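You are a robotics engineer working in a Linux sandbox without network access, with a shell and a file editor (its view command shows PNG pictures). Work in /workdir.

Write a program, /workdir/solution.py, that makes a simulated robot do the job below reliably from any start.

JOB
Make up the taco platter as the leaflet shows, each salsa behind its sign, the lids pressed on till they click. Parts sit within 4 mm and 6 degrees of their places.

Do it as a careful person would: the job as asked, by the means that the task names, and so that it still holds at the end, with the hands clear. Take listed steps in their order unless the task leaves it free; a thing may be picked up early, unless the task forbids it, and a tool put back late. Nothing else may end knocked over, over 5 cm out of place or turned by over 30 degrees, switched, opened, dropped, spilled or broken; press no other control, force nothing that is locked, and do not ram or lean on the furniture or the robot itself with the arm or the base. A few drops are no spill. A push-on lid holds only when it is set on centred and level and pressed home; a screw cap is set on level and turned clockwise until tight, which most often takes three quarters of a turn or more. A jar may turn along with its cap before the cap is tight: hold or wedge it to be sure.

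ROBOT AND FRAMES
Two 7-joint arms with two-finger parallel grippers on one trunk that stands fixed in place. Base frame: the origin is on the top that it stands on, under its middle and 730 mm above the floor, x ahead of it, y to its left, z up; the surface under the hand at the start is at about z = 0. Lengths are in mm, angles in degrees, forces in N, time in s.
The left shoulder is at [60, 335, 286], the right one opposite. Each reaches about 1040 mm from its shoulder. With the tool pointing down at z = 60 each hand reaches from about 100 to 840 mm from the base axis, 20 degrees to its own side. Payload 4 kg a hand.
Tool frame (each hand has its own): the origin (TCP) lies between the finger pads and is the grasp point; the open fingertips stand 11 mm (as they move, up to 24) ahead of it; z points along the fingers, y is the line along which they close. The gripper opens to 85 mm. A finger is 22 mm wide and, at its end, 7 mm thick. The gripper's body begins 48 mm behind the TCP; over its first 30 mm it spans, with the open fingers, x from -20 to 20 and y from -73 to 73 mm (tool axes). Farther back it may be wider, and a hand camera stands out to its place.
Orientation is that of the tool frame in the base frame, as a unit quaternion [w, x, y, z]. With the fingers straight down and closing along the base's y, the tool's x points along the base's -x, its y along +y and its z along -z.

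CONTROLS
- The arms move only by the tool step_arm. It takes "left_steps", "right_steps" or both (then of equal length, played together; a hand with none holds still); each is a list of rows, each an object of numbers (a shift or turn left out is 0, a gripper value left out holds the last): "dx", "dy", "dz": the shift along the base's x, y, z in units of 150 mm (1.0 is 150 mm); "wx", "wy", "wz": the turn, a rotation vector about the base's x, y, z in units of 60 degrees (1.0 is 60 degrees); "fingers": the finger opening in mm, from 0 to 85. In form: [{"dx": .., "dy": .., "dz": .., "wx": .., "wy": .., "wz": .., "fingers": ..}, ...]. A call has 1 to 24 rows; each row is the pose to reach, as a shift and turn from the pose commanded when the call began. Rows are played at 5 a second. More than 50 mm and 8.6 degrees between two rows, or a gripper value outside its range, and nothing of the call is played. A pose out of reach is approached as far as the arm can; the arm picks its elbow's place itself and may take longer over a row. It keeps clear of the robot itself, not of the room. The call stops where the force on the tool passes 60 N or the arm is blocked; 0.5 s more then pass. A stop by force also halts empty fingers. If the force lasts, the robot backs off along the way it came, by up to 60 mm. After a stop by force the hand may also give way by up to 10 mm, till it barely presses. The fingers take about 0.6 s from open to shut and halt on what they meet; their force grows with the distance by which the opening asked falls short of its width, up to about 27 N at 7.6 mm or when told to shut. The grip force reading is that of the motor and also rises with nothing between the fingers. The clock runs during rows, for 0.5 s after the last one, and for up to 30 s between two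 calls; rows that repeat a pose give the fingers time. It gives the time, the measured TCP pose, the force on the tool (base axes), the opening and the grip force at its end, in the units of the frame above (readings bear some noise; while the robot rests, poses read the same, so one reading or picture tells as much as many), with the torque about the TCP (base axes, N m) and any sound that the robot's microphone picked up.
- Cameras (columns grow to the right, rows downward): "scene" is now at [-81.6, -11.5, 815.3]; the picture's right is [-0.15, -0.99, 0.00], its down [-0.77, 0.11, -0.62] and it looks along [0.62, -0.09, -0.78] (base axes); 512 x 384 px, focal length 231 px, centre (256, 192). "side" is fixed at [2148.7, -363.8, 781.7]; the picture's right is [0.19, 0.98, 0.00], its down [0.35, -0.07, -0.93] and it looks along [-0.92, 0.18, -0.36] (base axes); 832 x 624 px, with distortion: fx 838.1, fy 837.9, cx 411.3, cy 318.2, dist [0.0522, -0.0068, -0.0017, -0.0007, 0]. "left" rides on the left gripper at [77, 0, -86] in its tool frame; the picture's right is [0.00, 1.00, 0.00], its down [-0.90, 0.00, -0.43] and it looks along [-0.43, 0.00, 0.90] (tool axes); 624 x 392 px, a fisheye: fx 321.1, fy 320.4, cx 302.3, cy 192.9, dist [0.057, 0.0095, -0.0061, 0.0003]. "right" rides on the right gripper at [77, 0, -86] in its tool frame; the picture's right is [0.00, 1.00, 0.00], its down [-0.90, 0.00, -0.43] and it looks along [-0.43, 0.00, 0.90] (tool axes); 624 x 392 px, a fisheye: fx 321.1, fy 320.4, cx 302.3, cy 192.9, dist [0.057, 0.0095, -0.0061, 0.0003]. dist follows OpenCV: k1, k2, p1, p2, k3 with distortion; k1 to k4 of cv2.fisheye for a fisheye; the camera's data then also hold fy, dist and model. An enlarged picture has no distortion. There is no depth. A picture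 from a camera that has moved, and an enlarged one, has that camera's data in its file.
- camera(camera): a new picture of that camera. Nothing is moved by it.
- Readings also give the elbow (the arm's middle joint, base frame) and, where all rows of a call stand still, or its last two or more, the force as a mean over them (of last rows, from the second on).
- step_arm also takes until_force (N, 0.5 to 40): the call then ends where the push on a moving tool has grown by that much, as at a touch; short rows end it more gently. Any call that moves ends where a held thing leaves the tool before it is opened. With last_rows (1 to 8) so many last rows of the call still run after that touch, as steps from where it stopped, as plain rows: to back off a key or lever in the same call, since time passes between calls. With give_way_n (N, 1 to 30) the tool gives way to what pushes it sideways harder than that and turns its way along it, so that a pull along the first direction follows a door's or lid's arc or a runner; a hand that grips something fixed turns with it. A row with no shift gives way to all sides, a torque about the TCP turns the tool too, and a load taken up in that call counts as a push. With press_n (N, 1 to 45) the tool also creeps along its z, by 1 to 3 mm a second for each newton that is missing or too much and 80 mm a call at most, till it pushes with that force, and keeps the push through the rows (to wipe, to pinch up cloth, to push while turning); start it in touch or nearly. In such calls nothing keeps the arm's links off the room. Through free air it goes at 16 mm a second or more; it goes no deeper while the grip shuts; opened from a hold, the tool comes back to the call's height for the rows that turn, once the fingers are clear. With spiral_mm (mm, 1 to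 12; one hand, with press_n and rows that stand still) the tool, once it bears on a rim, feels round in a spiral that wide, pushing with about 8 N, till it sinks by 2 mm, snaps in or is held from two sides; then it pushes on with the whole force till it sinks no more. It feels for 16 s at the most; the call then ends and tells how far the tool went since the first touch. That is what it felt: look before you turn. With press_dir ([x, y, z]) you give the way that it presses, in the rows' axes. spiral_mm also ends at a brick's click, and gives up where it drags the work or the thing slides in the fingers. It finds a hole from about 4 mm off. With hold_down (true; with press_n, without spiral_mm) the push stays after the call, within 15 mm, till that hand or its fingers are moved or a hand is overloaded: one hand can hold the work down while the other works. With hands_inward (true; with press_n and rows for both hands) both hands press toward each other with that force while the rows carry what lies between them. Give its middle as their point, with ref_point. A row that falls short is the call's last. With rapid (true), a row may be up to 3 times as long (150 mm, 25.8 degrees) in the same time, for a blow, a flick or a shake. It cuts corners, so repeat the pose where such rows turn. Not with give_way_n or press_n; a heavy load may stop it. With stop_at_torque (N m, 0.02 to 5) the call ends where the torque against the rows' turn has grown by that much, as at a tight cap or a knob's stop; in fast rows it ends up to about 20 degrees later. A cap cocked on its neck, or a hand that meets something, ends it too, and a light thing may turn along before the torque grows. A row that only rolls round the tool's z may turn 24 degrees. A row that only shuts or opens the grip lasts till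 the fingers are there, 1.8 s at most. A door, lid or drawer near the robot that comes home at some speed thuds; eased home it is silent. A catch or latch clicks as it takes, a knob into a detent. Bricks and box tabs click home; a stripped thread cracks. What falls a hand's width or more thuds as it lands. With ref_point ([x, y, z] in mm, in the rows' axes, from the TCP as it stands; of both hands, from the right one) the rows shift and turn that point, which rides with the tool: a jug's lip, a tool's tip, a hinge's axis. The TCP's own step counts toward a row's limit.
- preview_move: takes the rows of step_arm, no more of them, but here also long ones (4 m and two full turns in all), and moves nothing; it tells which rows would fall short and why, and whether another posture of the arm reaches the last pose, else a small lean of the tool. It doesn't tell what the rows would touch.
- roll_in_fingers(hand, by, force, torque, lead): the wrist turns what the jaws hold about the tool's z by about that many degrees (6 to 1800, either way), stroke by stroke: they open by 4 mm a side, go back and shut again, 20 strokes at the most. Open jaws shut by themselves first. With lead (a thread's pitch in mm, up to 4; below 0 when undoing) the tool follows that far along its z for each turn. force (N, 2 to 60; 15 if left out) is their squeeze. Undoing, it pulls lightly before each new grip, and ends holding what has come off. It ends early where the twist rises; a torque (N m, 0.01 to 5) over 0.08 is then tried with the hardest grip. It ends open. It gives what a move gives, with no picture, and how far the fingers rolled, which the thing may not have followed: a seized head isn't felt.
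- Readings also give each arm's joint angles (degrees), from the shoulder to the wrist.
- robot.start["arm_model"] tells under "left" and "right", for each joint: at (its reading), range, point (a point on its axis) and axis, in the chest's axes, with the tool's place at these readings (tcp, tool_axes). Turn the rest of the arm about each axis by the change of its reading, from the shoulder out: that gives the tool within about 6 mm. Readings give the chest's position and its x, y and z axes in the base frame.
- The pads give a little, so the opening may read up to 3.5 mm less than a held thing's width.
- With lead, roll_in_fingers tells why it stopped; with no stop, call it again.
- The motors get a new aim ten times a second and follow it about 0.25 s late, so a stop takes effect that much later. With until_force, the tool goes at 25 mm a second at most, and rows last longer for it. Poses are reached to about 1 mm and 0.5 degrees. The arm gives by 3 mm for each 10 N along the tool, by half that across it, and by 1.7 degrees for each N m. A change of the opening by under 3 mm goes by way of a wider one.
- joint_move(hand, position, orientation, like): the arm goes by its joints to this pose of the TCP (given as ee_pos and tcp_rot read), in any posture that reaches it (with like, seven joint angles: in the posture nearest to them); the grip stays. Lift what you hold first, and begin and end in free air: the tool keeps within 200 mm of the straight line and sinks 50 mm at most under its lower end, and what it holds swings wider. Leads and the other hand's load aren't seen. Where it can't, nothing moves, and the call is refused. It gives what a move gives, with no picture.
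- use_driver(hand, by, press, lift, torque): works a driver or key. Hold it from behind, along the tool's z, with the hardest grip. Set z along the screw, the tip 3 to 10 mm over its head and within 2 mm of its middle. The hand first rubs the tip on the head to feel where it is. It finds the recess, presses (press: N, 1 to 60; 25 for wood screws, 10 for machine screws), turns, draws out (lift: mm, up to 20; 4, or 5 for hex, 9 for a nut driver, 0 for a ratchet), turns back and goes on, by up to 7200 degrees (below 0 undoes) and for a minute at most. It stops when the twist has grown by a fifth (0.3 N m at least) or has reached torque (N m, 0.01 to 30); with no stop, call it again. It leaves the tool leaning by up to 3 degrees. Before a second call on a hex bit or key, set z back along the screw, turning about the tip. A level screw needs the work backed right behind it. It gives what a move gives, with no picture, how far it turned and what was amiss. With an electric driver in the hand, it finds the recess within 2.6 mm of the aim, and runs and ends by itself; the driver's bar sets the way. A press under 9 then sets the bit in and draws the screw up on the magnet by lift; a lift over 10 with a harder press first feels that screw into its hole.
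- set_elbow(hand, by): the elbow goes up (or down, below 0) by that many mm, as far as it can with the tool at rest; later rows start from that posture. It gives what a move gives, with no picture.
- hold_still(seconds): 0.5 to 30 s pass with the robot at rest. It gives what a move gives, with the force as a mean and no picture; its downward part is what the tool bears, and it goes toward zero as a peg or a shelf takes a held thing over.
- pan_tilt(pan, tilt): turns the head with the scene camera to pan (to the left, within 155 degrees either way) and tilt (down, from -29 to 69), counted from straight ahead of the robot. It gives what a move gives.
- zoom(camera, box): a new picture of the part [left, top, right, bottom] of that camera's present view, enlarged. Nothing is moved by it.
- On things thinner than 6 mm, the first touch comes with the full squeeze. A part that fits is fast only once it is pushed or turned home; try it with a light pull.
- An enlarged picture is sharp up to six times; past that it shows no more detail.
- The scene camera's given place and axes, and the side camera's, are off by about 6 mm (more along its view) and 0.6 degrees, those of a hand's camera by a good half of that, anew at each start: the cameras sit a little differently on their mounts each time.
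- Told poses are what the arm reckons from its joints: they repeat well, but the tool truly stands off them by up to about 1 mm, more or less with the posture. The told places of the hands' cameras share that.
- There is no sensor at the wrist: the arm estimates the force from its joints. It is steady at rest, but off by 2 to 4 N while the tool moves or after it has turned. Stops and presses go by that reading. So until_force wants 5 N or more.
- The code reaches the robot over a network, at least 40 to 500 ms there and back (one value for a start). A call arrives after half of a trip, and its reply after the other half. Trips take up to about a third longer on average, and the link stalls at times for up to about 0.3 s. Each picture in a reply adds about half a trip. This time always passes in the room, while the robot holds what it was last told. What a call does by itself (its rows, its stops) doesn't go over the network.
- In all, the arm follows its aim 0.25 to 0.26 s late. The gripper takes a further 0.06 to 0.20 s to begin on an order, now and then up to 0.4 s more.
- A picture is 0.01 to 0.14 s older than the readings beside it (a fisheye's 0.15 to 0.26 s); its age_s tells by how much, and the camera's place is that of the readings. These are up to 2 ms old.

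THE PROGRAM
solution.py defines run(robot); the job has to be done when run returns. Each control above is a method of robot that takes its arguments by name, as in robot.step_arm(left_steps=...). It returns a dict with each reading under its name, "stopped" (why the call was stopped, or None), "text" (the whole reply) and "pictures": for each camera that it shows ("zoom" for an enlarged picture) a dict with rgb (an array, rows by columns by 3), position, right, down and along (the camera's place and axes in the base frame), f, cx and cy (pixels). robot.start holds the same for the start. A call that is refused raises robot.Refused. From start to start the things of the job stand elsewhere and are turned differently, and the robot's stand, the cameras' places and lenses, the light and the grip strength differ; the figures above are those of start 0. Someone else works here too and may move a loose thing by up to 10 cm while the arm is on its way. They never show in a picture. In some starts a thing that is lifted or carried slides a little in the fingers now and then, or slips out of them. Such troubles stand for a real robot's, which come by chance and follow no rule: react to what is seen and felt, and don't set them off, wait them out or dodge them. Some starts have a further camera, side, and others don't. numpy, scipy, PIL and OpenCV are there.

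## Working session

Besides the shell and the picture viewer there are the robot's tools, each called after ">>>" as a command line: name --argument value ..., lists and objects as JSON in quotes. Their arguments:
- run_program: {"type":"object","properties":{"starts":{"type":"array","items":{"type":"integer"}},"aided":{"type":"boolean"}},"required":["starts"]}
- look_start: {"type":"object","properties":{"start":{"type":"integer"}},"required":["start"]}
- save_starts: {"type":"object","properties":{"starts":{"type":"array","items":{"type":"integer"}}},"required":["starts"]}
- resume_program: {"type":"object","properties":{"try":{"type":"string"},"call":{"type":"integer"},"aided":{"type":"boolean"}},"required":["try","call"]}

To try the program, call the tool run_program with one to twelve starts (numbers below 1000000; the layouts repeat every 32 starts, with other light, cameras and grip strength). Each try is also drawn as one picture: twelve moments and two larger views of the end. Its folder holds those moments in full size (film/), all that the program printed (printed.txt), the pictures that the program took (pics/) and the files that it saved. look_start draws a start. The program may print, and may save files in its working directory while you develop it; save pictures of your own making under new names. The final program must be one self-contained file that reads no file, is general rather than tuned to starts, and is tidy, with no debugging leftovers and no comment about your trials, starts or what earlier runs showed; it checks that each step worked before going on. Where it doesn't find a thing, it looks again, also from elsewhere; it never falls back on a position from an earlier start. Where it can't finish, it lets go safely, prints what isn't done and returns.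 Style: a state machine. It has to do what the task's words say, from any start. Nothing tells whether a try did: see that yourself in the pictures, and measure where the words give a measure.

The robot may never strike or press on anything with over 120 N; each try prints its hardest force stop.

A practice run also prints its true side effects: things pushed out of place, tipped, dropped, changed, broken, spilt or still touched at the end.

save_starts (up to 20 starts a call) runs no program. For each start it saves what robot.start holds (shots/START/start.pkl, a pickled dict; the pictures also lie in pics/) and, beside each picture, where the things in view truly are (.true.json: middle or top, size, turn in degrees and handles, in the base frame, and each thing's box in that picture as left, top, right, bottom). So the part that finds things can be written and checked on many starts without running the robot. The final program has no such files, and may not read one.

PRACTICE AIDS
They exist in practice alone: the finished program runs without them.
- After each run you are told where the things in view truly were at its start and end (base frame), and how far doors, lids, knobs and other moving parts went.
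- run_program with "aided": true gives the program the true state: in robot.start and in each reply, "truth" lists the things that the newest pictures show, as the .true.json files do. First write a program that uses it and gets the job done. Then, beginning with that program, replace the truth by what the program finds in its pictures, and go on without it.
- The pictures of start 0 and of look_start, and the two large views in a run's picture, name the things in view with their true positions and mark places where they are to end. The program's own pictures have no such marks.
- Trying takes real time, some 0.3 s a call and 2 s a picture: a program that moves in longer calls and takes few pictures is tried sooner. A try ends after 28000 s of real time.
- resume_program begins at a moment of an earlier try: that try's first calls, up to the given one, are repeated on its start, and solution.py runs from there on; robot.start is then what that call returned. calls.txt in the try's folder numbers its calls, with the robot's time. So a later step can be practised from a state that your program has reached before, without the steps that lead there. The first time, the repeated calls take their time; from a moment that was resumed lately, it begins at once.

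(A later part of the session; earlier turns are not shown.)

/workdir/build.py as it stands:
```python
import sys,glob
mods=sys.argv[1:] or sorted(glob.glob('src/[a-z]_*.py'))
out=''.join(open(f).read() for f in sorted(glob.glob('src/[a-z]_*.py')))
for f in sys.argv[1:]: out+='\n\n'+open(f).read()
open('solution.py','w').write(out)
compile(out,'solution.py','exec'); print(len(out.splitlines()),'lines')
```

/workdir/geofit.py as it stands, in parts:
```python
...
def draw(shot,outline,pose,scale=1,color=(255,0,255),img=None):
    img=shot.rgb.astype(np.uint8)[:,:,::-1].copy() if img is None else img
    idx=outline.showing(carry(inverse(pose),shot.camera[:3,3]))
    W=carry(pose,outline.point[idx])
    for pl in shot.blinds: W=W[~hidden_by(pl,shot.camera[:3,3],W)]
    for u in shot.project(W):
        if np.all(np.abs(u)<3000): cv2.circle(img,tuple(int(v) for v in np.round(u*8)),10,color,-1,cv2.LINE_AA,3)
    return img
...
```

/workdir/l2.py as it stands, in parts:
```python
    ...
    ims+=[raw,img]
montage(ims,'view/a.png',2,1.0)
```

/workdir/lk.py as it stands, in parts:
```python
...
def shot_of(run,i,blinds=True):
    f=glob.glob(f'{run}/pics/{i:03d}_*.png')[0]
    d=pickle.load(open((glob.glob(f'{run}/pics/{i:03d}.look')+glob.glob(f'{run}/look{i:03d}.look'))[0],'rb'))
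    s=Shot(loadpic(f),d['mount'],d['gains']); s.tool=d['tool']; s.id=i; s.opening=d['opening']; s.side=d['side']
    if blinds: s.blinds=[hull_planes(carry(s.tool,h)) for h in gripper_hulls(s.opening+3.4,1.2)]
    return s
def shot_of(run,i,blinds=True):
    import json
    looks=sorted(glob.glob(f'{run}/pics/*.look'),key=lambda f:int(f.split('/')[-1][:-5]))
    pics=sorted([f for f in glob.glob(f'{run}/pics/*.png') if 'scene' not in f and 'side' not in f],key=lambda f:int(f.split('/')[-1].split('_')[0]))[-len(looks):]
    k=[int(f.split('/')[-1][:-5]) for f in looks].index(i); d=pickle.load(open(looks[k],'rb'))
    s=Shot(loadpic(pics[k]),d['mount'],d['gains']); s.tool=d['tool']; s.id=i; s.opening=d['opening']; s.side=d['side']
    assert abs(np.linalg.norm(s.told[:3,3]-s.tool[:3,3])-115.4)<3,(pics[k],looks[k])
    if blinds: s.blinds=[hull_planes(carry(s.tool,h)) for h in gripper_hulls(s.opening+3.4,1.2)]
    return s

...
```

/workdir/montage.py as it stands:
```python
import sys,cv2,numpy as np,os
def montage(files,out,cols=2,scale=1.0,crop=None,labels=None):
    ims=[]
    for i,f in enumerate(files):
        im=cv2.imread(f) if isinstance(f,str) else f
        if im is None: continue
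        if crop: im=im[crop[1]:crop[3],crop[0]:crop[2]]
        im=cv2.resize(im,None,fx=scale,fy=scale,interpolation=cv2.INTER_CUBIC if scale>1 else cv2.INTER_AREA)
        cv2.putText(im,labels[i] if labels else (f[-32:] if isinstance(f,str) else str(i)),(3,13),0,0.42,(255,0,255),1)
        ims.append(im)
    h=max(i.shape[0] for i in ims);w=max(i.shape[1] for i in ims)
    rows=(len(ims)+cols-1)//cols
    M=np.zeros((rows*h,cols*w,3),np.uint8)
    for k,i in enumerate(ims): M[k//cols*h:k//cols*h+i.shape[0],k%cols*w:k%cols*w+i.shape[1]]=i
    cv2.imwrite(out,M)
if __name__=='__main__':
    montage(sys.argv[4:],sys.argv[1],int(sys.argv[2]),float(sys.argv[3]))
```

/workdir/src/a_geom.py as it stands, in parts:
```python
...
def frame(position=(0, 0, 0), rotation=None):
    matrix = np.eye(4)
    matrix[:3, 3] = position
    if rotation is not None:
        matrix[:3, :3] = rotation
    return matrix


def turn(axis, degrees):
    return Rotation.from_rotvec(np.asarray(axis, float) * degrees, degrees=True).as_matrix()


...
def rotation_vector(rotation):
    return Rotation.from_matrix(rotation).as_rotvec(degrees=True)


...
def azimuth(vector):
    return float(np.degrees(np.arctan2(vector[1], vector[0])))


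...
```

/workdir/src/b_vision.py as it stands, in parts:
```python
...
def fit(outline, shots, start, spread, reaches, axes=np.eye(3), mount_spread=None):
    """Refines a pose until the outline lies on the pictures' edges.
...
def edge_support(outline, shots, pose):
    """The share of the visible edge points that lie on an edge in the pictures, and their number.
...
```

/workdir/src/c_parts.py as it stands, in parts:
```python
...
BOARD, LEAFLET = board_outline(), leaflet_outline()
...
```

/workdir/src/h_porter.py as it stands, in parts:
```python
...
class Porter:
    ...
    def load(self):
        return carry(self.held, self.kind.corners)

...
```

```bash
cd /workdir; sed -i 's/24\.8/24.6/g' src/c_parts.py; grep -n "24\.6" src/c_parts.py | cut -c1-60; python l1.py | grep -E "red|orange|white" | cut -c1-70; python build.py harness.py t_job.py; python -m pyflakes solution.py 2>/dev/null | head
```

```text
169:            shape.circle((0, y, 14.2), 24.6, 32)
279:            shape.line((-1.5, side * 24.6, 44), (1.5, si
281:                for half, low, high in ((25, 0, 18), (24
649 orange [-0.2  0.5 -0.1 -0.1 -0.1 -0.1] [ 0.97 70.  ]
649 orange [-0.3  0.4 -0.4 -0.3 -0.2 -0.2] [ 0.97 70.  ]
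649 orange [-0.3  0.4 -0.4 -0.3 -0.2 -0.2] [ 0.97 70.  ]
651 orange [-0.2  0.5 -0.1 -0.1 -0.2 -0.1] [ 0.97 70.  ]
651 orange [-0.3  0.4 -0.3 -0.3 -0.3 -0.2] [ 0.97 70.  ]
651 orange [-0.3  0.4 -0.3 -0.3 -0.3 -0.2] [ 0.97 70.  ]
671 white [-0.5  0.5  0.  -0.1 -0.2 -0.1] [ 0.55 70.  ]
671 white [-1.1  0.5 -4.6 -0.1  0.8  0. ] [ 0.95 70.  ]
671 white [-1.2  0.5 -5.  -0.1  0.8  0. ] [ 0.95 70.  ]
673 white [ 0.8  0.  -0.3  0.   0.1  0.1] [ 0.49 70.  ]
673 white [-1.1  0.5 -4.5 -0.1  0.9  0.1] [ 0.96 70.  ]
673 white [-1.3  0.5 -4.9 -0.1  0.8  0.1] [ 0.96 70.  ]
543 red [-0.6  0.3 -0.1 -0.1  0.  -0.1] [ 0.88 47.  ]
543 red [-0.8  0.2 -0.8 -0.5  0.  -0.2] [ 0.94 47.  ]
543 red [-0.9  0.2 -1.1 -0.5  0.  -0.2] [ 0.94 47.  ]
2252 lines
```

>>> run_program --starts '[33,35,36,38,44,52]' --aided true

```text
start 33: the program ran to its end; ended at 819 s after 562 calls; force stops 0; side effects: none; picture: runs/021_start33/film.png
truly, at the start (base frame, mm): serving board middle [665.0, -25.0, 28.0], turned 90.0 degrees; steel taco rack middle [410.0, -405.0, 27.0], turned 58.0 degrees; black salsa rail middle [480.0, -25.0, 19.0], turned 90.0 degrees; beef taco middle [697.0, -507.0, 26.0], turned -92.0 degrees; beef taco middle [705.0, -345.0, 38.0], turned 90.0 degrees; beef taco middle [705.0, -265.0, 38.0], turned 90.0 degrees; lime half middle [584.0, -473.0, 24.0], turned -76.0 degrees; lime half middle [565.0, -394.0, 24.0], turned 83.0 degrees; red salsa cup middle [655.0, 210.0, 33.0], turned 90.0 degrees; red salsa sign middle [650.0, 390.0, 34.0], turned 90.0 degrees; green salsa cup middle [740.0, 210.0, 33.0], turned 90.0 degrees; green salsa sign middle [500.0, 390.0, 34.0], turned 90.0 degrees; orange salsa cup middle [549.0, 484.0, 21.0],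 turned 176.0 degrees; orange salsa sign middle [725.0, 390.0, 34.0], turned 90.0 degrees; white salsa cup middle [731.0, 489.0, 21.0], turned 133.0 degrees; white salsa sign middle [575.0, 390.0, 34.0], turned 90.0 degrees
truly, at the end (base frame, mm): serving board middle [665.0, -25.0, 28.0], turned 90.0 degrees; steel taco rack middle [617.0, -67.0, 44.0], turned 90.0 degrees; black salsa rail middle [718.0, -24.0, 35.0], turned 90.0 degrees; beef taco middle [618.0, -133.0, 57.0], turned -90.0 degrees; beef taco middle [617.0, -67.0, 57.0], turned 90.0 degrees; beef taco middle [618.0, 0.0, 57.0], turned 90.0 degrees; lime half middle [586.0, 101.0, 40.0], turned -16.0 degrees; lime half middle [647.0, 103.0, 40.0], turned 113.0 degrees; red salsa cup middle [719.0, -135.0, 49.0], turned 60.0 degrees; red salsa sign middle [765.0, -136.0, 50.0], turned 90.0 degrees; green salsa cup middle [717.0, -62.0, 49.0], turned 75.0 degrees; green salsa sign middle [764.0, -62.0, 50.0], turned 90.0 degrees; orange salsa cup middle [717.0, 14.0, 49.0], turned 56.0 degrees; orange salsa sign middle [764.0, 12.0, 50.0], turned 90.0 degrees; white salsa cup middle [718.0, 88.0, 49.0], turned 88.0 degrees; white salsa sign middle [765.0, 86.0, 50.0], turned 90.0 degrees
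The red sign is off its place and is set anew.
The red sign is off its place and is set anew.
The orange sign is off its place and is set anew.
The white sign is off its place and is set anew.
The platter is made up.
t 819 calls 562 cpu 72 real 1116 MB 349

start 35: the program ran to its end; ended at 757 s after 368 calls; force stops 0; side effects: none; picture: runs/021_start35/film.png
truly, at the start (base frame, mm): serving board middle [715.0, -75.0, 28.0], turned 90.0 degrees; steel taco rack middle [447.0, -408.0, 26.0], turned 139.0 degrees; black salsa rail middle [530.0, -75.0, 19.0], turned 90.0 degrees; beef taco middle [740.0, -525.0, 38.0], turned -72.0 degrees; beef taco middle [755.0, -395.0, 38.0], turned 90.0 degrees; beef taco middle [755.0, -315.0, 38.0], turned 90.0 degrees; lime half middle [613.0, -518.0, 24.0], turned 151.0 degrees; lime half middle [654.0, -372.0, 24.0], turned -100.0 degrees; red salsa cup middle [827.0, 338.0, 33.0], turned -146.0 degrees; red salsa sign middle [700.0, 340.0, 34.0], turned 90.0 degrees; green salsa cup middle [827.0, 149.0, 33.0], turned -60.0 degrees; green salsa sign middle [550.0, 340.0, 34.0], turned 90.0 degrees; orange salsa cup middle [781.0, 426.0, 21.0], turned -91.0 degrees; orange salsa sign middle [775.0, 340.0, 34.0], turned 90.0 degrees; white salsa cup middle [735.0, 248.0, 33.0], turned 160.0 degrees; white salsa sign middle [625.0, 340.0, 34.0], turned 90.0 degrees
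truly, at the end (base frame, mm): serving board middle [715.0, -75.0, 28.0], turned 90.0 degrees; steel taco rack middle [667.0, -117.0, 44.0], turned 90.0 degrees; black salsa rail middle [768.0, -76.0, 35.0], turned 90.0 degrees; beef taco middle [667.0, -184.0, 57.0], turned -90.0 degrees; beef taco middle [667.0, -117.0, 57.0], turned 91.0 degrees; beef taco middle [667.0, -50.0, 57.0], turned 90.0 degrees; lime half middle [635.0, 53.0, 40.0], turned -164.0 degrees; lime half middle [697.0, 53.0, 40.0], turned -71.0 degrees; red salsa cup middle [768.0, -188.0, 49.0], turned -175.0 degrees; red salsa sign middle [700.0, 340.0, 34.0], turned 90.0 degrees; green salsa cup middle [827.0, 149.0, 33.0], turned -60.0 degrees; green salsa sign middle [550.0, 340.0, 34.0], turned 90.0 degrees; orange salsa cup middle [781.0, 426.0, 21.0], turned -91.0 degrees; orange salsa sign middle [775.0, 340.0, 34.0], turned 90.0 degrees; white salsa cup middle [735.0, 248.0, 33.0], turned 160.0 degrees; white salsa sign middle [625.0, 340.0, 34.0], turned 90.0 degrees
red cup @ 211: Setback in PUT: the left arm fell short.
Setback while setting the red cup down: the left arm fell short.
red cup @ 234: Setback in SEARCH: the red cup is not in sight.
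red cup @ 252: Setback in SEARCH: the red cup is not in sight.
red cup @ 268: Setback in SEARCH: the red cup is not in sight.
red cup @ 284: Setback in SEARCH: the red cup is not in sight.
red cup @ 301: Setback in SEARCH: the red cup is not in sight.
red cup @ 317: Setback in SEARCH: the red cup is not in sight.
red cup @ 333: Setback in SEARCH: the red cup is not in sight.
red cup @ 350: Setback in SEARCH: the red cup is not in sight.
red cup @ 366: Setback in SEARCH: the red cup is not in sight.
Not done: red cup, green cup, orange cup, white cup, lid of the red cup, lid of the green cup, lid of the orange cup, lid of the white cup, red sign, green sign, orange sign, white sign.
t 756 calls 368 cpu 60 real 848 MB 346

start 36: the program ran to its end; ended at 842 s after 533 calls; force stops 0; side effects: none; picture: runs/021_start36/film.png
truly, at the start (base frame, mm): serving board middle [627.0, -66.0, 28.0], turned 91.0 degrees; steel taco rack middle [381.0, -402.0, 27.0], turned 17.0 degrees; black salsa rail middle [442.0, -68.0, 19.0], turned 91.0 degrees; beef taco middle [672.0, -513.0, 38.0], turned 113.0 degrees; beef taco middle [671.0, -385.0, 38.0], turned 91.0 degrees; beef taco middle [670.0, -305.0, 38.0], turned 91.0 degrees; lime half middle [556.0, -378.0, 24.0], turned 23.0 degrees; lime half middle [543.0, -545.0, 14.0], turned -74.0 degrees; red salsa cup middle [679.0, 272.0, 33.0], turned 3.0 degrees; red salsa sign middle [606.0, 349.0, 34.0], turned 91.0 degrees; green salsa cup middle [612.0, 193.0, 33.0], turned 93.0 degrees; green salsa sign middle [456.0, 347.0, 34.0], turned 91.0 degrees; orange salsa cup middle [571.0, 426.0, 21.0], turned 10.0 degrees; orange salsa sign middle [681.0, 350.0, 34.0], turned 91.0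 degrees; white salsa cup middle [727.0, 423.0, 21.0], turned 80.0 degrees; white salsa sign middle [531.0, 348.0, 34.0], turned 91.0 degrees
truly, at the end (base frame, mm): serving board middle [627.0, -66.0, 28.0], turned 91.0 degrees; steel taco rack middle [579.0, -108.0, 44.0], turned 91.0 degrees; black salsa rail middle [679.0, -65.0, 35.0], turned 91.0 degrees; beef taco middle [580.0, -174.0, 57.0], turned 91.0 degrees; beef taco middle [579.0, -107.0, 57.0], turned 91.0 degrees; beef taco middle [578.0, -41.0, 57.0], turned 91.0 degrees; lime half middle [607.0, 62.0, 40.0], turned 53.0 degrees; lime half middle [545.0, 62.0, 40.0], turned 166.0 degrees; red salsa cup middle [681.0, -177.0, 49.0], turned -42.0 degrees; red salsa sign middle [728.0, -175.0, 50.0], turned 91.0 degrees; green salsa cup middle [680.0, -103.0, 49.0], turned 78.0 degrees; green salsa sign middle [727.0, -101.0, 50.0], turned 91.0 degrees; orange salsa cup middle [678.0, -30.0, 49.0], turned -33.0 degrees; orange salsa sign middle [724.0, -29.0, 50.0], turned 91.0 degrees; white salsa cup middle [678.0, 44.0, 49.0], turned 35.0 degrees; white salsa sign middle [725.0, 45.0, 50.0], turned 91.0 degrees
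The red sign is off its place and is set anew.
The platter is made up.
t 842 calls 533 cpu 70 real 1060 MB 348

start 38: the program ran to its end; ended at 1006 s after 611 calls; force stops 0; side effects: none; picture: runs/021_start38/film.png
truly, at the start (base frame, mm): serving board middle [615.0, -75.0, 28.0], turned 90.0 degrees; steel taco rack middle [386.0, -447.0, 28.0], turned -115.0 degrees; black salsa rail middle [428.0, -101.0, 19.0], turned -89.0 degrees; beef taco middle [670.0, -530.0, 38.0], turned -92.0 degrees; beef taco middle [655.0, -395.0, 38.0], turned 90.0 degrees; beef taco middle [655.0, -315.0, 38.0], turned 90.0 degrees; lime half middle [563.0, -507.0, 24.0], turned 121.0 degrees; lime half middle [530.0, -380.0, 24.0], turned 90.0 degrees; red salsa cup middle [603.0, 237.0, 33.0], turned 128.0 degrees; red salsa sign middle [600.0, 340.0, 34.0], turned 90.0 degrees; green salsa cup middle [731.0, 343.0, 33.0], turned 51.0 degrees; green salsa sign middle [450.0, 340.0, 34.0], turned 90.0 degrees; orange salsa cup middle [529.0, 429.0, 21.0], turned -105.0 degrees; orange salsa sign middle [675.0, 340.0, 34.0], turned 90.0 degrees; white salsa cup middle [625.0, 421.0, 21.0], turned -7.0 degrees; white salsa sign middle [525.0, 340.0, 34.0], turned 90.0 degrees
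truly, at the end (base frame, mm): serving board middle [615.0, -75.0, 28.0], turned 90.0 degrees; steel taco rack middle [566.0, -118.0, 44.0], turned -90.0 degrees; black salsa rail middle [668.0, -75.0, 35.0], turned -90.0 degrees; beef taco middle [567.0, -184.0, 57.0], turned -90.0 degrees; beef taco middle [566.0, -118.0, 57.0], turned 90.0 degrees; beef taco middle [567.0, -52.0, 57.0], turned 90.0 degrees; lime half middle [535.0, 54.0, 40.0], turned -179.0 degrees; lime half middle [597.0, 54.0, 40.0], turned 120.0 degrees; red salsa cup middle [669.0, -186.0, 49.0], turned 99.0 degrees; red salsa sign middle [600.0, 340.0, 34.0], turned 90.0 degrees; green salsa cup middle [668.0, -113.0, 49.0], turned 21.0 degrees; green salsa sign middle [450.0, 340.0, 34.0], turned 90.0 degrees; orange salsa cup middle [541.0, 432.0, 21.0], turned -103.0 degrees; orange salsa sign middle [675.0, 340.0, 34.0], turned 90.0 degrees; white salsa cup middle [625.0, 421.0, 21.0], turned -7.0 degrees; white salsa sign middle [525.0, 340.0, 34.0], turned 90.0 degrees
green cup @ 239: Setback in APPROACH: the green cup is not seen where it was.
green cup @ 262: Setback in PUT: the place of the green cup is not seen where it was.
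orange cup @ 312: Setback in PUT: the place of the orange cup is not seen where it was.
orange cup @ 344: Setback in PUT: the place of the orange cup is not seen where it was.
orange cup @ 390: Setback in PUT: the place of the orange cup is not seen where it was.
orange cup @ 417: Setback in PUT: the place of the orange cup is not seen where it was.
orange cup @ 446: Setback in PUT: the place of the orange cup is not seen where it was.
orange cup @ 493: Setback in PUT: the place of the orange cup is not seen where it was.
orange cup @ 512: Setback in APPROACH: the orange cup is not seen where it was.
orange cup @ 545: Setback in PUT: the place of the orange cup is not seen where it was.
orange cup @ 570: Setback in PUT: the place of the orange cup is not seen where it was.
orange cup @ 600: Setback in PUT: the place of the orange cup is not seen where it was.
Not done: orange cup, white cup, lid of the red cup, lid of the green cup, lid of the orange cup, lid of the white cup, red sign, green sign, orange sign, white sign.
t 1006 calls 611 cpu 106 real 1237 MB 350

start 44: the program ran to its end; ended at 494 s after 256 calls; force stops 0; side effects: none; picture: runs/021_start44/film.png
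truly, at the start (base frame, mm): serving board middle [615.0, 25.0, 28.0], turned 90.0 degrees; steel taco rack middle [357.0, -253.0, 27.0], turned 4.0 degrees; black salsa rail middle [430.0, 25.0, 19.0], turned 90.0 degrees; beef taco middle [644.0, -481.0, 16.0], turned -103.0 degrees; beef taco middle [655.0, -295.0, 38.0], turned 90.0 degrees; beef taco middle [655.0, -215.0, 38.0], turned 90.0 degrees; lime half middle [460.0, -373.0, 24.0], turned -178.0 degrees; lime half middle [539.0, -371.0, 24.0], turned 96.0 degrees; red salsa cup middle [605.0, 260.0, 33.0], turned 90.0 degrees; red salsa sign middle [600.0, 440.0, 34.0], turned 90.0 degrees; green salsa cup middle [722.0, 290.0, 33.0], turned 142.0 degrees; green salsa sign middle [450.0, 440.0, 34.0], turned 90.0 degrees; orange salsa cup middle [332.0, 482.0, 24.0], turned -89.0 degrees; orange salsa sign middle [675.0, 440.0, 34.0], turned 90.0 degrees; white salsa cup middle [618.0, 533.0, 21.0], turned 131.0 degrees; white salsa sign middle [525.0, 440.0, 34.0], turned 90.0 degrees
truly, at the end (base frame, mm): serving board middle [615.0, 25.0, 28.0], turned 90.0 degrees; steel taco rack middle [357.0, -253.0, 27.0], turned 4.0 degrees; black salsa rail middle [430.0, 25.0, 19.0], turned 90.0 degrees; beef taco middle [644.0, -481.0, 16.0], turned -103.0 degrees; beef taco middle [655.0, -295.0, 38.0], turned 90.0 degrees; beef taco middle [655.0, -215.0, 38.0], turned 90.0 degrees; lime half middle [460.0, -373.0, 24.0], turned -178.0 degrees; lime half middle [539.0, -371.0, 24.0], turned 96.0 degrees; red salsa cup middle [605.0, 260.0, 33.0], turned 90.0 degrees; red salsa sign middle [600.0, 440.0, 34.0], turned 90.0 degrees; green salsa cup middle [722.0, 290.0, 33.0], turned 142.0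 degrees; green salsa sign middle [450.0, 440.0, 34.0], turned 90.0 degrees; orange salsa cup middle [332.0, 482.0, 24.0], turned -89.0 degrees; orange salsa sign middle [675.0, 440.0, 34.0], turned 90.0 degrees; white salsa cup middle [618.0, 533.0, 21.0], turned 131.0 degrees; white salsa sign middle [525.0, 440.0, 34.0], turned 90.0 degrees
rack @ 82: Setback in SEARCH: the rack is not in sight.
rack @ 100: Setback in SEARCH: the rack is not in sight.
rack @ 123: Setback in SEARCH: the rack is not in sight.
rack @ 141: Setback in SEARCH: the rack is not in sight.
rack @ 160: Setback in SEARCH: the rack is not in sight.
rack @ 180: Setback in SEARCH: the rack is not in sight.
rack @ 198: Setback in SEARCH: the rack is not in sight.
rack @ 216: Setback in SEARCH: the rack is not in sight.
Second look: the rack is not seen where it was.
rack @ 236: Setback in SEARCH: the rack is not in sight.
rack @ 254: Setback in SEARCH: the rack is not in sight.
Not done: rack, rail, taco 1, taco 2, taco 3, lime 1, lime 2, red cup, green cup, orange cup, white cup, lid of the red cup, lid of the green cup, lid of the orange cup, lid of the white cup, red sign, green sign, orange sign, white sign.
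t 494 calls 256 cpu 84 real 640 MB 349

start 52: the program ran to its end; ended at 961 s after 543 calls; force stops 0; side effects: none; picture: runs/021_start52/film.png
truly, at the start (base frame, mm): serving board middle [626.0, 75.0, 28.0], turned 90.0 degrees; steel taco rack middle [442.0, -251.0, 28.0], turned 90.0 degrees; black salsa rail middle [441.0, 74.0, 19.0], turned 90.0 degrees; beef taco middle [667.0, -325.0, 38.0], turned 90.0 degrees; beef taco middle [612.0, -245.0, 38.0], turned -89.0 degrees; beef taco middle [667.0, -165.0, 38.0], turned 90.0 degrees; lime half middle [593.0, -406.0, 12.0], turned 155.0 degrees; lime half middle [355.0, -271.0, 12.0], turned 52.0 degrees; red salsa cup middle [560.0, 577.0, 21.0], turned -10.0 degrees; red salsa sign middle [610.0, 490.0, 34.0], turned 90.0 degrees; green salsa cup middle [620.0, 395.0, 33.0], turned 73.0 degrees; green salsa sign middle [460.0, 489.0, 34.0], turned 90.0 degrees; orange salsa cup middle [351.0, 415.0, 21.0], turned -116.0 degrees; orange salsa sign middle [685.0, 490.0, 34.0], turned 90.0 degrees; white salsa cup middle [735.0, 557.0, 27.0], turned 115.0 degrees; white salsa sign middle [535.0, 489.0, 34.0], turned 90.0 degrees
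truly, at the end (base frame, mm): serving board middle [626.0, 75.0, 28.0], turned 90.0 degrees; steel taco rack middle [579.0, 32.0, 44.0], turned 90.0 degrees; black salsa rail middle [677.0, 75.0, 35.0], turned 90.0 degrees; beef taco middle [579.0, -34.0, 57.0], turned 90.0 degrees; beef taco middle [579.0, 32.0, 57.0], turned -90.0 degrees; beef taco middle [579.0, 98.0, 57.0], turned 90.0 degrees; lime half middle [545.0, 203.0, 40.0], turned -70.0 degrees; lime half middle [608.0, 203.0, 40.0], turned -157.0 degrees; red salsa cup middle [678.0, -35.0, 49.0], turned -131.0 degrees; red salsa sign middle [726.0, -35.0, 50.0], turned 90.0 degrees; green salsa cup middle [679.0, 39.0, 49.0], turned 42.0 degrees; green salsa sign middle [724.0, 37.0, 50.0], turned 90.0 degrees; orange salsa cup middle [678.0, 114.0, 49.0], turned 109.0 degrees; orange salsa sign middle [726.0, 113.0, 50.0], turned 90.0 degrees; white salsa cup middle [678.0, 185.0, 49.0], turned -51.0 degrees; white salsa sign middle [725.0, 187.0, 50.0], turned 90.0 degrees
Second look: the white cup is not seen where it was.
Second look: the white cup is not seen where it was.
Second look: the white cup is not seen where it was.
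white cup @ 288: Setback in APPROACH: the white cup is not seen where it was.
white cup @ 314: Setback in SEARCH: the white cup is not in sight.
The platter is made up.
t 961 calls 543 cpu 86 real 1108 MB 359
```

```bash
cd /workdir; awk '/CHOOSE.*red cup/{f=1} f' runs/021_start35/dbg.txt | cut -c1-170 | head -24; awk '$1>=199 && $1<=218' runs/021_start35/log.txt | cut -c1-200; echo; awk '/CHOOSE.*green cup/{f=1} f' runs/021_start38/dbg.txt | cut -c1-170 | head -52; head -40 runs/021_start44/dbg.txt | cut -c1-150
```

```text
CHOOSE @ 190 t 370 red cup cpu 0.9
APPROACH @ 190 t 370
  measure 193 red cup [ 0.3  0.3  0.2  0.  -0.  -0. ] merit 0.54 | red salsa cup d=[1.2 1.1 0.1] tilt 0.0/0
  measure 196 red cup [ 0.  0. -0. -0.  0. -0.] merit 0.50 | red salsa cup d=[1.2 1.2 0.1] tilt 0.0/0
TAKE @ 196 t 382
  grip left lean 43.0 cost 7.1 0 330 9.0 9.0 red cup
  width 52.5 33.2
PUT @ 201 t 393
  load 203 [-0.4 -0.2  0.2  0.1 -0.2 -0. ] sup 0.80 | red salsa cup d=[1.  0.7 0.5] tilt 0.3/0
  place [-0.3  0.6  0.1 -0.  -0.  -0. ] [ 0.18 88.  ]
  load 205 [-0.1 -0.1  0.3  0.  -0.1 -0. ] sup 0.84 | red salsa cup d=[0.7 0.5 0.2] tilt 0.1/0
  place [ 0.1  0.4  0.2 -0.   0.   0.3] [ 0.24 69.  ]
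  load 207 [-0.1 -0.   0.3  0.  -0.1 -0. ] sup 0.86 | red salsa cup d=[0.6 0.5 1.3] tilt 0.1/0
  place [ 0.2 -1.4  0.4 -0.  -0.   0.2] [ 0.33 69.  ]
  load 209 [-0.   0.   0.3 -0.  -0.   0. ] sup 0.88 | red salsa cup d=[0.5 0.5 1.7] tilt 0.0/0
  place [ 0.2 -1.6  0.3 -0.  -0.   0.2] [ 0.24 70.  ]
  SETBACK the left arm fell short
RECOVER @ 211 t 410
SEARCH @ 216 t 422
  SETBACK the red cup is not in sight
  board [715.3 -74.6  28. ] ['red', 'green', 'orange', 'white'] [array([-1.6, -3.5, -3.6]), array([-3.9, -0.4, -2.4])]
RECOVER @ 234 t 460
CHOOSE @ 236 t 468 red cup cpu 0.0
SEARCH @ 236 t 468
200 390.6 step_arm l 1 {} [822.4, 338.7, 57.7] F [-0.6, -1.0, 0.2] w 52.5 32.8 elb [407. 345. 523.] j [ -2.  56.  -1.  83. -13.  -2.  15.] None []
201 393.1 step_arm l 8 {} [822.0, 339.1, 141.1] F [-0.6, -0.2, -1.0] w 52.5 33.2 elb [371. 334. 570.] j [  0.  48.   2.  82. -14.   8.  13.] None []
202 397.0 step_arm l 15 {} [762.8, -183.4, 140.9] F [-0.6, -0.2, -0.8] w 52.5 33.7 elb [330.  73. 481.] j [ 44.  62.  17.  50. -15.  27.  -1.] None []
204 399.6 step_arm l 5 {} [763.8, -182.9, 91.9] F [-2.6, -0.2, 0.0] w 52.5 33.0 elb [341.  68. 457.] j [ 44.  66.  16.  51. -16.  22.  -1.] None []
206 401.6 step_arm l 2 {} [764.0, -182.7, 91.4] F [-2.5, -0.1, 0.3] w 52.5 33.2 elb [341.  68. 457.] j [ 44.  66.  16.  51. -16.  22.  -1.] None []
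208 403.7 step_arm l 2 {} [764.7, -184.9, 90.8] F [-2.1, -0.5, 0.2] w 52.5 33.5 elb [341.  66. 454.] j [ 44.  66.  16.  51. -16.  23.  -1.] None []
210 405.6 step_arm l 2 {} [764.7, -184.9, 91.1] F [-2.3, -0.7, 0.2] w 52.5 32.8 elb [341.  67. 455.] j [ 44.  66.  16.  51. -16.  23.  -1.] None []
211 409.5 step_arm l 15 {'until_force': 5.5} [765.2, -185.7, 73.9] F [1.1, 0.7, 3.6] w 52.5 33.3 elb [344.  64. 445.] j [ 44.  68.  16.  51. -16.  20.  -1.] None []
212 411.8 step_arm l 7 {} [764.3, -185.1, 133.2] F [1.4, 0.8, 0.2] w 52.5 32.9 elb [334.  73. 475.] j [ 44.  63.  17.  49. -15.  27.  -2.] None []
213 416.5 step_arm l 22 {'until_force': 5.5} [764.3, -185.5, 74.0] F [-0.9, -0.5, -0.6] w 52.5 33.2 elb [345.  65. 445.] j [ 44.  68.  16.  51. -15.  21.  -2.] stopped in row 19 (left hand): the force
214 418.0 step_arm l 1 {} [764.5, -184.7, 74.3] F [-1.3, -0.1, -0.9] w 71.9 0.0 elb [345.  65. 446.] j [ 44.  67.  15.  51. -15.  21.  -2.] None []
215 420.1 step_arm l 6 {} [764.2, -184.1, 121.2] F [-2.3, -0.4, -0.8] w 71.9 0.0 elb [337.  72. 471.] j [ 44.  64.  16.  50. -14.  26.  -2.] None []
216 421.9 step_arm l 5 {} [763.8, -183.9, 139.9] F [-1.4, 0.3, -1.1] w 71.9 0.1 elb [333.  75. 479.] j [ 44.  62.  16.  50. -14.  28.  -2.] None []
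217 426.5 step_arm l 18 {} [469.7, 372.0, 335.3] F [1.0, 0.6, -1.4] w 84.8 0.0 elb [166. 307. 692.] j [15. 14. 29. 86. -7. 82. 14.] None []
218 429.7 step_arm r 10 {} [738.9, -199.0, 239.7] F [0.4, -0.4, 1.1] w 85.1 0.1 elb [ 372. -284.  565.] j [ 9. 48. -2. 46. -0. 74. 10.] None []

CHOOSE @ 234 t 341 green cup cpu 0.6
APPROACH @ 234 t 341
  measure 236 green cup [-2.2  1.7  0.1  0.   0.  -0. ] merit 0.50 | green salsa cup d=[0.7 2.8 0. ] tilt 0.0/0
  measure 239 green cup [0. 0. 0. 0. 0. 0.] merit -0.11 | green salsa cup d=[0.7 2.8 0. ] tilt 0.0/0
  SETBACK the green cup is not seen where it was
RECOVER @ 239 t 348
SEARCH @ 240 t 351
  measure 246 green cup [-0.2  0.4  0.1  0.   0.   0. ] merit 0.30 | green salsa cup d=[ 2.1  2.3 -0.1] tilt 0.0/0
  board [615.2 -73.9  28. ] ['red', 'green', 'orange', 'white'] [array([ 3.4, -1.5,  7.3]), array([-1.2,  1.7,  3.1])]
    green cup [733. 345.  33.] 0 | green salsa cup d=[ 2.1  2.3 -0.1] tilt 0.0/0
CHOOSE @ 246 t 358 green cup cpu 0.8
APPROACH @ 246 t 358
  measure 248 green cup [ 1.2  1.3  0.1 -0.   0.  -0. ] merit 0.45 | green salsa cup d=[3.2 3.5 0. ] tilt 0.0/0
  measure 251 green cup [ 2.2  0.8  1.7  1.4 -5.2  0. ] merit 0.39 | green salsa cup d=[3.6 3.9 1.6] tilt 5.4/0
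TAKE @ 251 t 365
  grip left lean 27.0 cost 2.8 0 330 9.0 9.0 green cup
  width 52.7 41.7
PUT @ 256 t 374
  load 258 [-0.7 -0.2  0.1  0.3 -2.2  0. ] sup 0.77 | green salsa cup d=[4.3 1.9 2.4] tilt 2.5/5
  place [ 0.9  0.3 -0.  -0.  -0.  -0.1] [  0.25 117.  ]
  load 260 [-0. -0.  0.  0.  0. -0.] sup 0.82 | green salsa cup d=[3.9 1.8 2. ] tilt 0.2/7
  place [-0.9  0.3 -0.   0.  -0.  -0. ] [ 0.19 86.  ]
  load 262 [-0. -0. -0.  0.  0. -0.] sup 0.82 | green salsa cup d=[4.8 0.9 1.4] tilt 0.2/7
  SETBACK the place of the green cup is not seen where it was
RECOVER @ 262 t 380
SEARCH @ 269 t 396
  measure 275 green cup [-1.4 -1.4  4.6 -2.3  2.6  0. ] merit 0.22 | green salsa cup d=[ 2.  1. -0.] tilt 0.0/0
  board [615.2 -73.9  28. ] ['red', 'green', 'orange', 'white'] [array([ 3.4, -1.5,  7.3]), array([-1.2,  1.7,  3.1])]
    green cup [734. 345.  33.] 0 | green salsa cup d=[ 2.  1. -0.] tilt 0.0/0
CHOOSE @ 275 t 404 green cup cpu 0.7
APPROACH @ 275 t 404
  measure 277 green cup [-0.3  0.9  0.  -0.   0.   0. ] merit 0.50 | green salsa cup d=[ 1.7  1.9 -0. ] tilt 0.0/0
  measure 280 green cup [ 0.  -0.  -0.1  0.  -0.  -0. ] merit 0.43 | green salsa cup d=[ 1.8  1.9 -0.1] tilt 0.0/0
TAKE @ 280 t 410
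  grip left lean 16.0 cost 3.6 0 330 9.0 9.0 green cup
  width 52.7 42.2
PUT @ 285 t 419
  load 287 [-0.8 -0.   0.2 -0.  -0.2  0. ] sup 0.68 | green salsa cup d=[2.5 1.2 0.4] tilt 0.3/0
  place [ 0.1 -0.9  0.1 -0.  -0.  -0.1] [  0.22 134.  ]
  load 289 [-0.2 -0.   0.1 -0.  -0.2  0. ] sup 0.73 | green salsa cup d=[1.8 1.6 0.7] tilt 0.4/0
  place [ 0.2 -0.9  0.  -0.  -0.  -0.1] [ 0.22 90.  ]
  load 292 [-0.  -0.1 -0.  -0.  -0.1  0. ] sup 0.74 | green salsa cup d=[1.6 1.9 0.7] tilt 0.3/0
  place [-0.3 -0.2  0.1 -0.  -0.  -0.1] [ 0.23 90.  ]
  load 294 [ 0.  -0.   0.  -0.  -0.1  0. ] sup 0.76 | green salsa cup d=[2.3 1.4 1.3] tilt 0.2/1
  place [ 0.2 -0.2  0.1 -0.  -0.   0. ] [ 0.19 89.  ]
  seated [ 0.7 -0.3  1.6] [-1.1  0.3  1.8] [ 0.7 -0.3  1.6]  True
RELEASE @ 296 t 431
  measure 299 green cup [ 1.   0.8 -0.1 -0.  -0.  -0. ] merit 0.50 | green salsa cup d=[ 0.8  2.3 -0.9] tilt 0.2/0
CHOOSE @ 299 t 434 orange cup cpu 1.2
APPROACH @ 299 t 434
  measure 301 orange cup [-1.8  2.7 -0.  -0.1 -0.  -0. ] merit 0.54 | orange salsa cup d=[ 0.3  2.2 -0. ] tilt 0.1/0
  measure 304 orange cup [-0.1  0.4 -0.   0.   0.   0. ] merit 0.50 | orange salsa cup d=[ 0.2  2.6 -0.1] tilt 0.1/0
SURVEY @ 0 t 0
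  measure 44 rack [-0.7 -0.2 -1.5  1.2  0.9  0.1] merit 0.23 | steel taco rack d=[ 0.4 -0.1 -2.2] tilt 6.1/5
  measure 47 rail [-1.5 -1.4 -0.5 -0.3 -0.1  0.3] merit 0.33 | black salsa rail d=[-0.1 -0.2 -0.6] tilt 0.2/0
  measure 50 taco [-2.1  1.1  0.   0.  -0.  -0.2] merit 0.52 | beef taco d=[ 1.1  1.  -0.6] tilt 0.0/0
  measure 66 rack [-0.1  0.7  1.2 -0.1  0.2 -0.1] merit 0.24 | steel taco rack d=[ 0.6  0.4 -2. ] tilt 6.1/5
  board [616.2  26.1  28. ] ['red', 'green', 'orange', 'white'] [array([ 3. , -1.6, -9.4]), array([-3.6, -2.5, -1.2])]
    rail [430.  25.  18.] 0 | black salsa rail d=[-0.1 -0.2 -0.6] tilt 0.2/0
    taco [ 649. -478.   22.] 80 | beef taco d=[4.6 3.5 6. ] tilt 80.2/78
    taco [ 655. -216.   38.] 0 | beef taco d=[ 0.5 -0.7 -0.5] tilt 0.0/0
    taco [ 656. -294.   37.] 0 | beef taco d=[ 1.1  1.  -0.6] tilt 0.0/0
    lime [ 461. -373.   24.] 0 | lime half d=[1.2 0.3 0.1] tilt 0.0/0
    lime [ 542. -371.   24.] 0 | lime half d=[3.5 0.4 0.1] tilt 0.1/0
    lid [515. 348.  18.] 0 
    lid [427. 347.  18.] 0 
    lid [428. 262.  18.] 0 
    lid [525. 254.  18.] 0 
    red cup [604. 259.  33.] 0 | red salsa cup d=[-0.5 -0.7 -0.1] tilt 0.1/0
    green cup [722. 289.  33.] 0 | green salsa cup d=[-0.2 -0.7 -0.1] tilt 0.0/0
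    white cup [617. 532.  21.] 0 | white salsa cup d=[-0.6 -0.5  0. ] tilt 0.0/0
    red sign [600. 439.  34.] 0 | red salsa sign d=[-0.2 -0.9 -0.1] tilt 0.0/0
    green sign [450. 440.  34.] 0 | green salsa sign d=[-0.2 -0.2 -0. ] tilt 0.0/0
    orange sign [675. 439.  34.] 0 | orange salsa sign d=[-0.2 -0.7 -0. ] tilt 0.0/0
    white sign [524. 439.  34.] 0 | white salsa sign d=[-0.5 -0.7 -0. ] tilt 0.0/0
    orange cup [332. 479.  27.] 84 | orange salsa cup d=[ 0.3 -2.8  2.8] tilt 83.6/83
CHOOSE @ 66 t 142 rack cpu 0.0
SEARCH @ 66 t 142
  measure 82 rack [-0.7  0.7 -0.1  1.1  0.8  0.1] merit 0.25 | steel taco rack d=[ 0.6  0.6 -1.8] tilt 6.1/5
  SETBACK the rack is not in sight
  board [616.2  26.1  28. ] ['red', 'green', 'orange', 'white'] [array([ 3. , -1.6, -9.4]), array([-3.6, -2.5, -1.2])]
RECOVER @ 82 t 171
CHOOSE @ 84 t 176 rack cpu 0.0
SEARCH @ 84 t 176
  measure 100 rack [-0.4  0.   2.  -0.2  0.2 -0.1] merit 0.23 | steel taco rack d=[ 0.4  0.2 -2.2] tilt 6.1/5
  SETBACK the rack is not in sight
  board [616.2  26.1  28. ] ['red', 'green', 'orange', 'white'] [array([ 3. , -1.6, -9.4]), array([-3.6, -2.5, -1.2])]
RECOVER @ 100 t 204
CHOOSE @ 102 t 209 rack cpu 0.0
SEARCH @ 102 t 209
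  measure 120 rack [-0.4 -2.8 -4.8 -1.1 -6.8  0. ] merit 0.05 | red salsa sign d=[-36.9   6.9 -11.6] tilt 7.0/0
  measure 123 rack [ 0.2  0.3 -0.2  1.2 -0.2  0. ] merit 0.23 | steel taco rack d=[ 0.8  0.5 -1.7] tilt 6.1/5
```

```bash
cd /workdir; for s in 33 35 36 38 44 52; do grep -m1 "  board" runs/021_start$s/dbg.txt | cut -c1-140; done; cat > c1.py <<'E'
from lk import *
from montage import montage
from devlib import truth
R=sys.argv[1]; side=sys.argv[2]; ids=sorted(int(f.split('/')[-1][:-5]) for f in glob.glob(R+'/pics/*.look'))[:8]
S=[s for s in (shot_of(R,i) for i in ids) if s.side==side]; m=np.eye(4)
for s in S: s.mount=m
T=[t for t in pickle.load(open(f'{R}/pics/{ids[0]:03d}.look','rb'))['truth'] if 'board' in t['name']][0]; print(T)
start=frame((*T['centre'][:2],28),turn(Z,T['yaw']-90))
b=fit(BOARD,S,start,(8,8,0.1,0.02,0.02,2),(8,6,5,4,3,2,2,1.2,1,0.8),mount_spread=(3,3,3,0.4,0.4,0.4))
print(b[:3,3],azimuth(b[:3,0]),m[:3,3],rotation_vector(m[:3,:3]),[round(edge_support(BOARD,[s],b)[0],2) for s in S])
last=pickle.load(open(sorted(glob.glob(R+'/pics/*.look'))[0],'rb'))
for i in sorted(int(f.split('/')[-1][:-5]) for f in glob.glob(R+'/pics/*.look'))[8:]:
    d=pickle.load(open(f'{R}/pics/{i:03d}.look','rb'))
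    if d['side']==side: print('run mount',d['mount'][:3,3],rotation_vector(d['mount'][:3,:3])); break
montage([draw(s,BOARD,b) for s in S],'view/a.png',2,1.0)
E
python c1.py runs/021_start38 left
```

```text
  board [664.6 -25.   28. ] ['red', 'green', 'orange', 'white'] [array([-2.3, -0.9,  3.1]), array([-2.3, -4.3,  2.3])]
  board [715.3 -74.6  28. ] ['red', 'green', 'orange', 'white'] [array([-1.6, -3.5, -3.6]), array([-3.9, -0.4, -2.4])]
  board [626.6 -65.5  28. ] ['red', 'green', 'orange', 'white'] [array([ 2.1, -2.2,  2.8]), array([-4.1,  0.2, -2.2])]
  board [615.2 -73.9  28. ] ['red', 'green', 'orange', 'white'] [array([ 3.4, -1.5,  7.3]), array([-1.2,  1.7,  3.1])]
  board [616.2  26.1  28. ] ['red', 'green', 'orange', 'white'] [array([ 3. , -1.6, -9.4]), array([-3.6, -2.5, -1.2])]
  board [626.2  74.8  28. ] ['red', 'green', 'orange', 'white'] [array([-4.1,  2.8, -1.4]), array([-1.7,  4.9, -0. ])]
{'name': 'serving board', 'centre': [615.0, -75.0, 28.0], 'size': [340.0, 220.0, 32.0], 'yaw': 90.0, 'tilt': 0, 'foot_top_z': [12.0, 44.0]}
[617.5  -75.18  27.98] -0.07467815262322432 [ 3.44 -1.47  7.27] [ 0.11 -0.41 -0.09] [0.63, 0.55, 0.7, 0.74]
run mount [ 3.44 -1.47  7.27] [ 0.11 -0.41 -0.09]
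```

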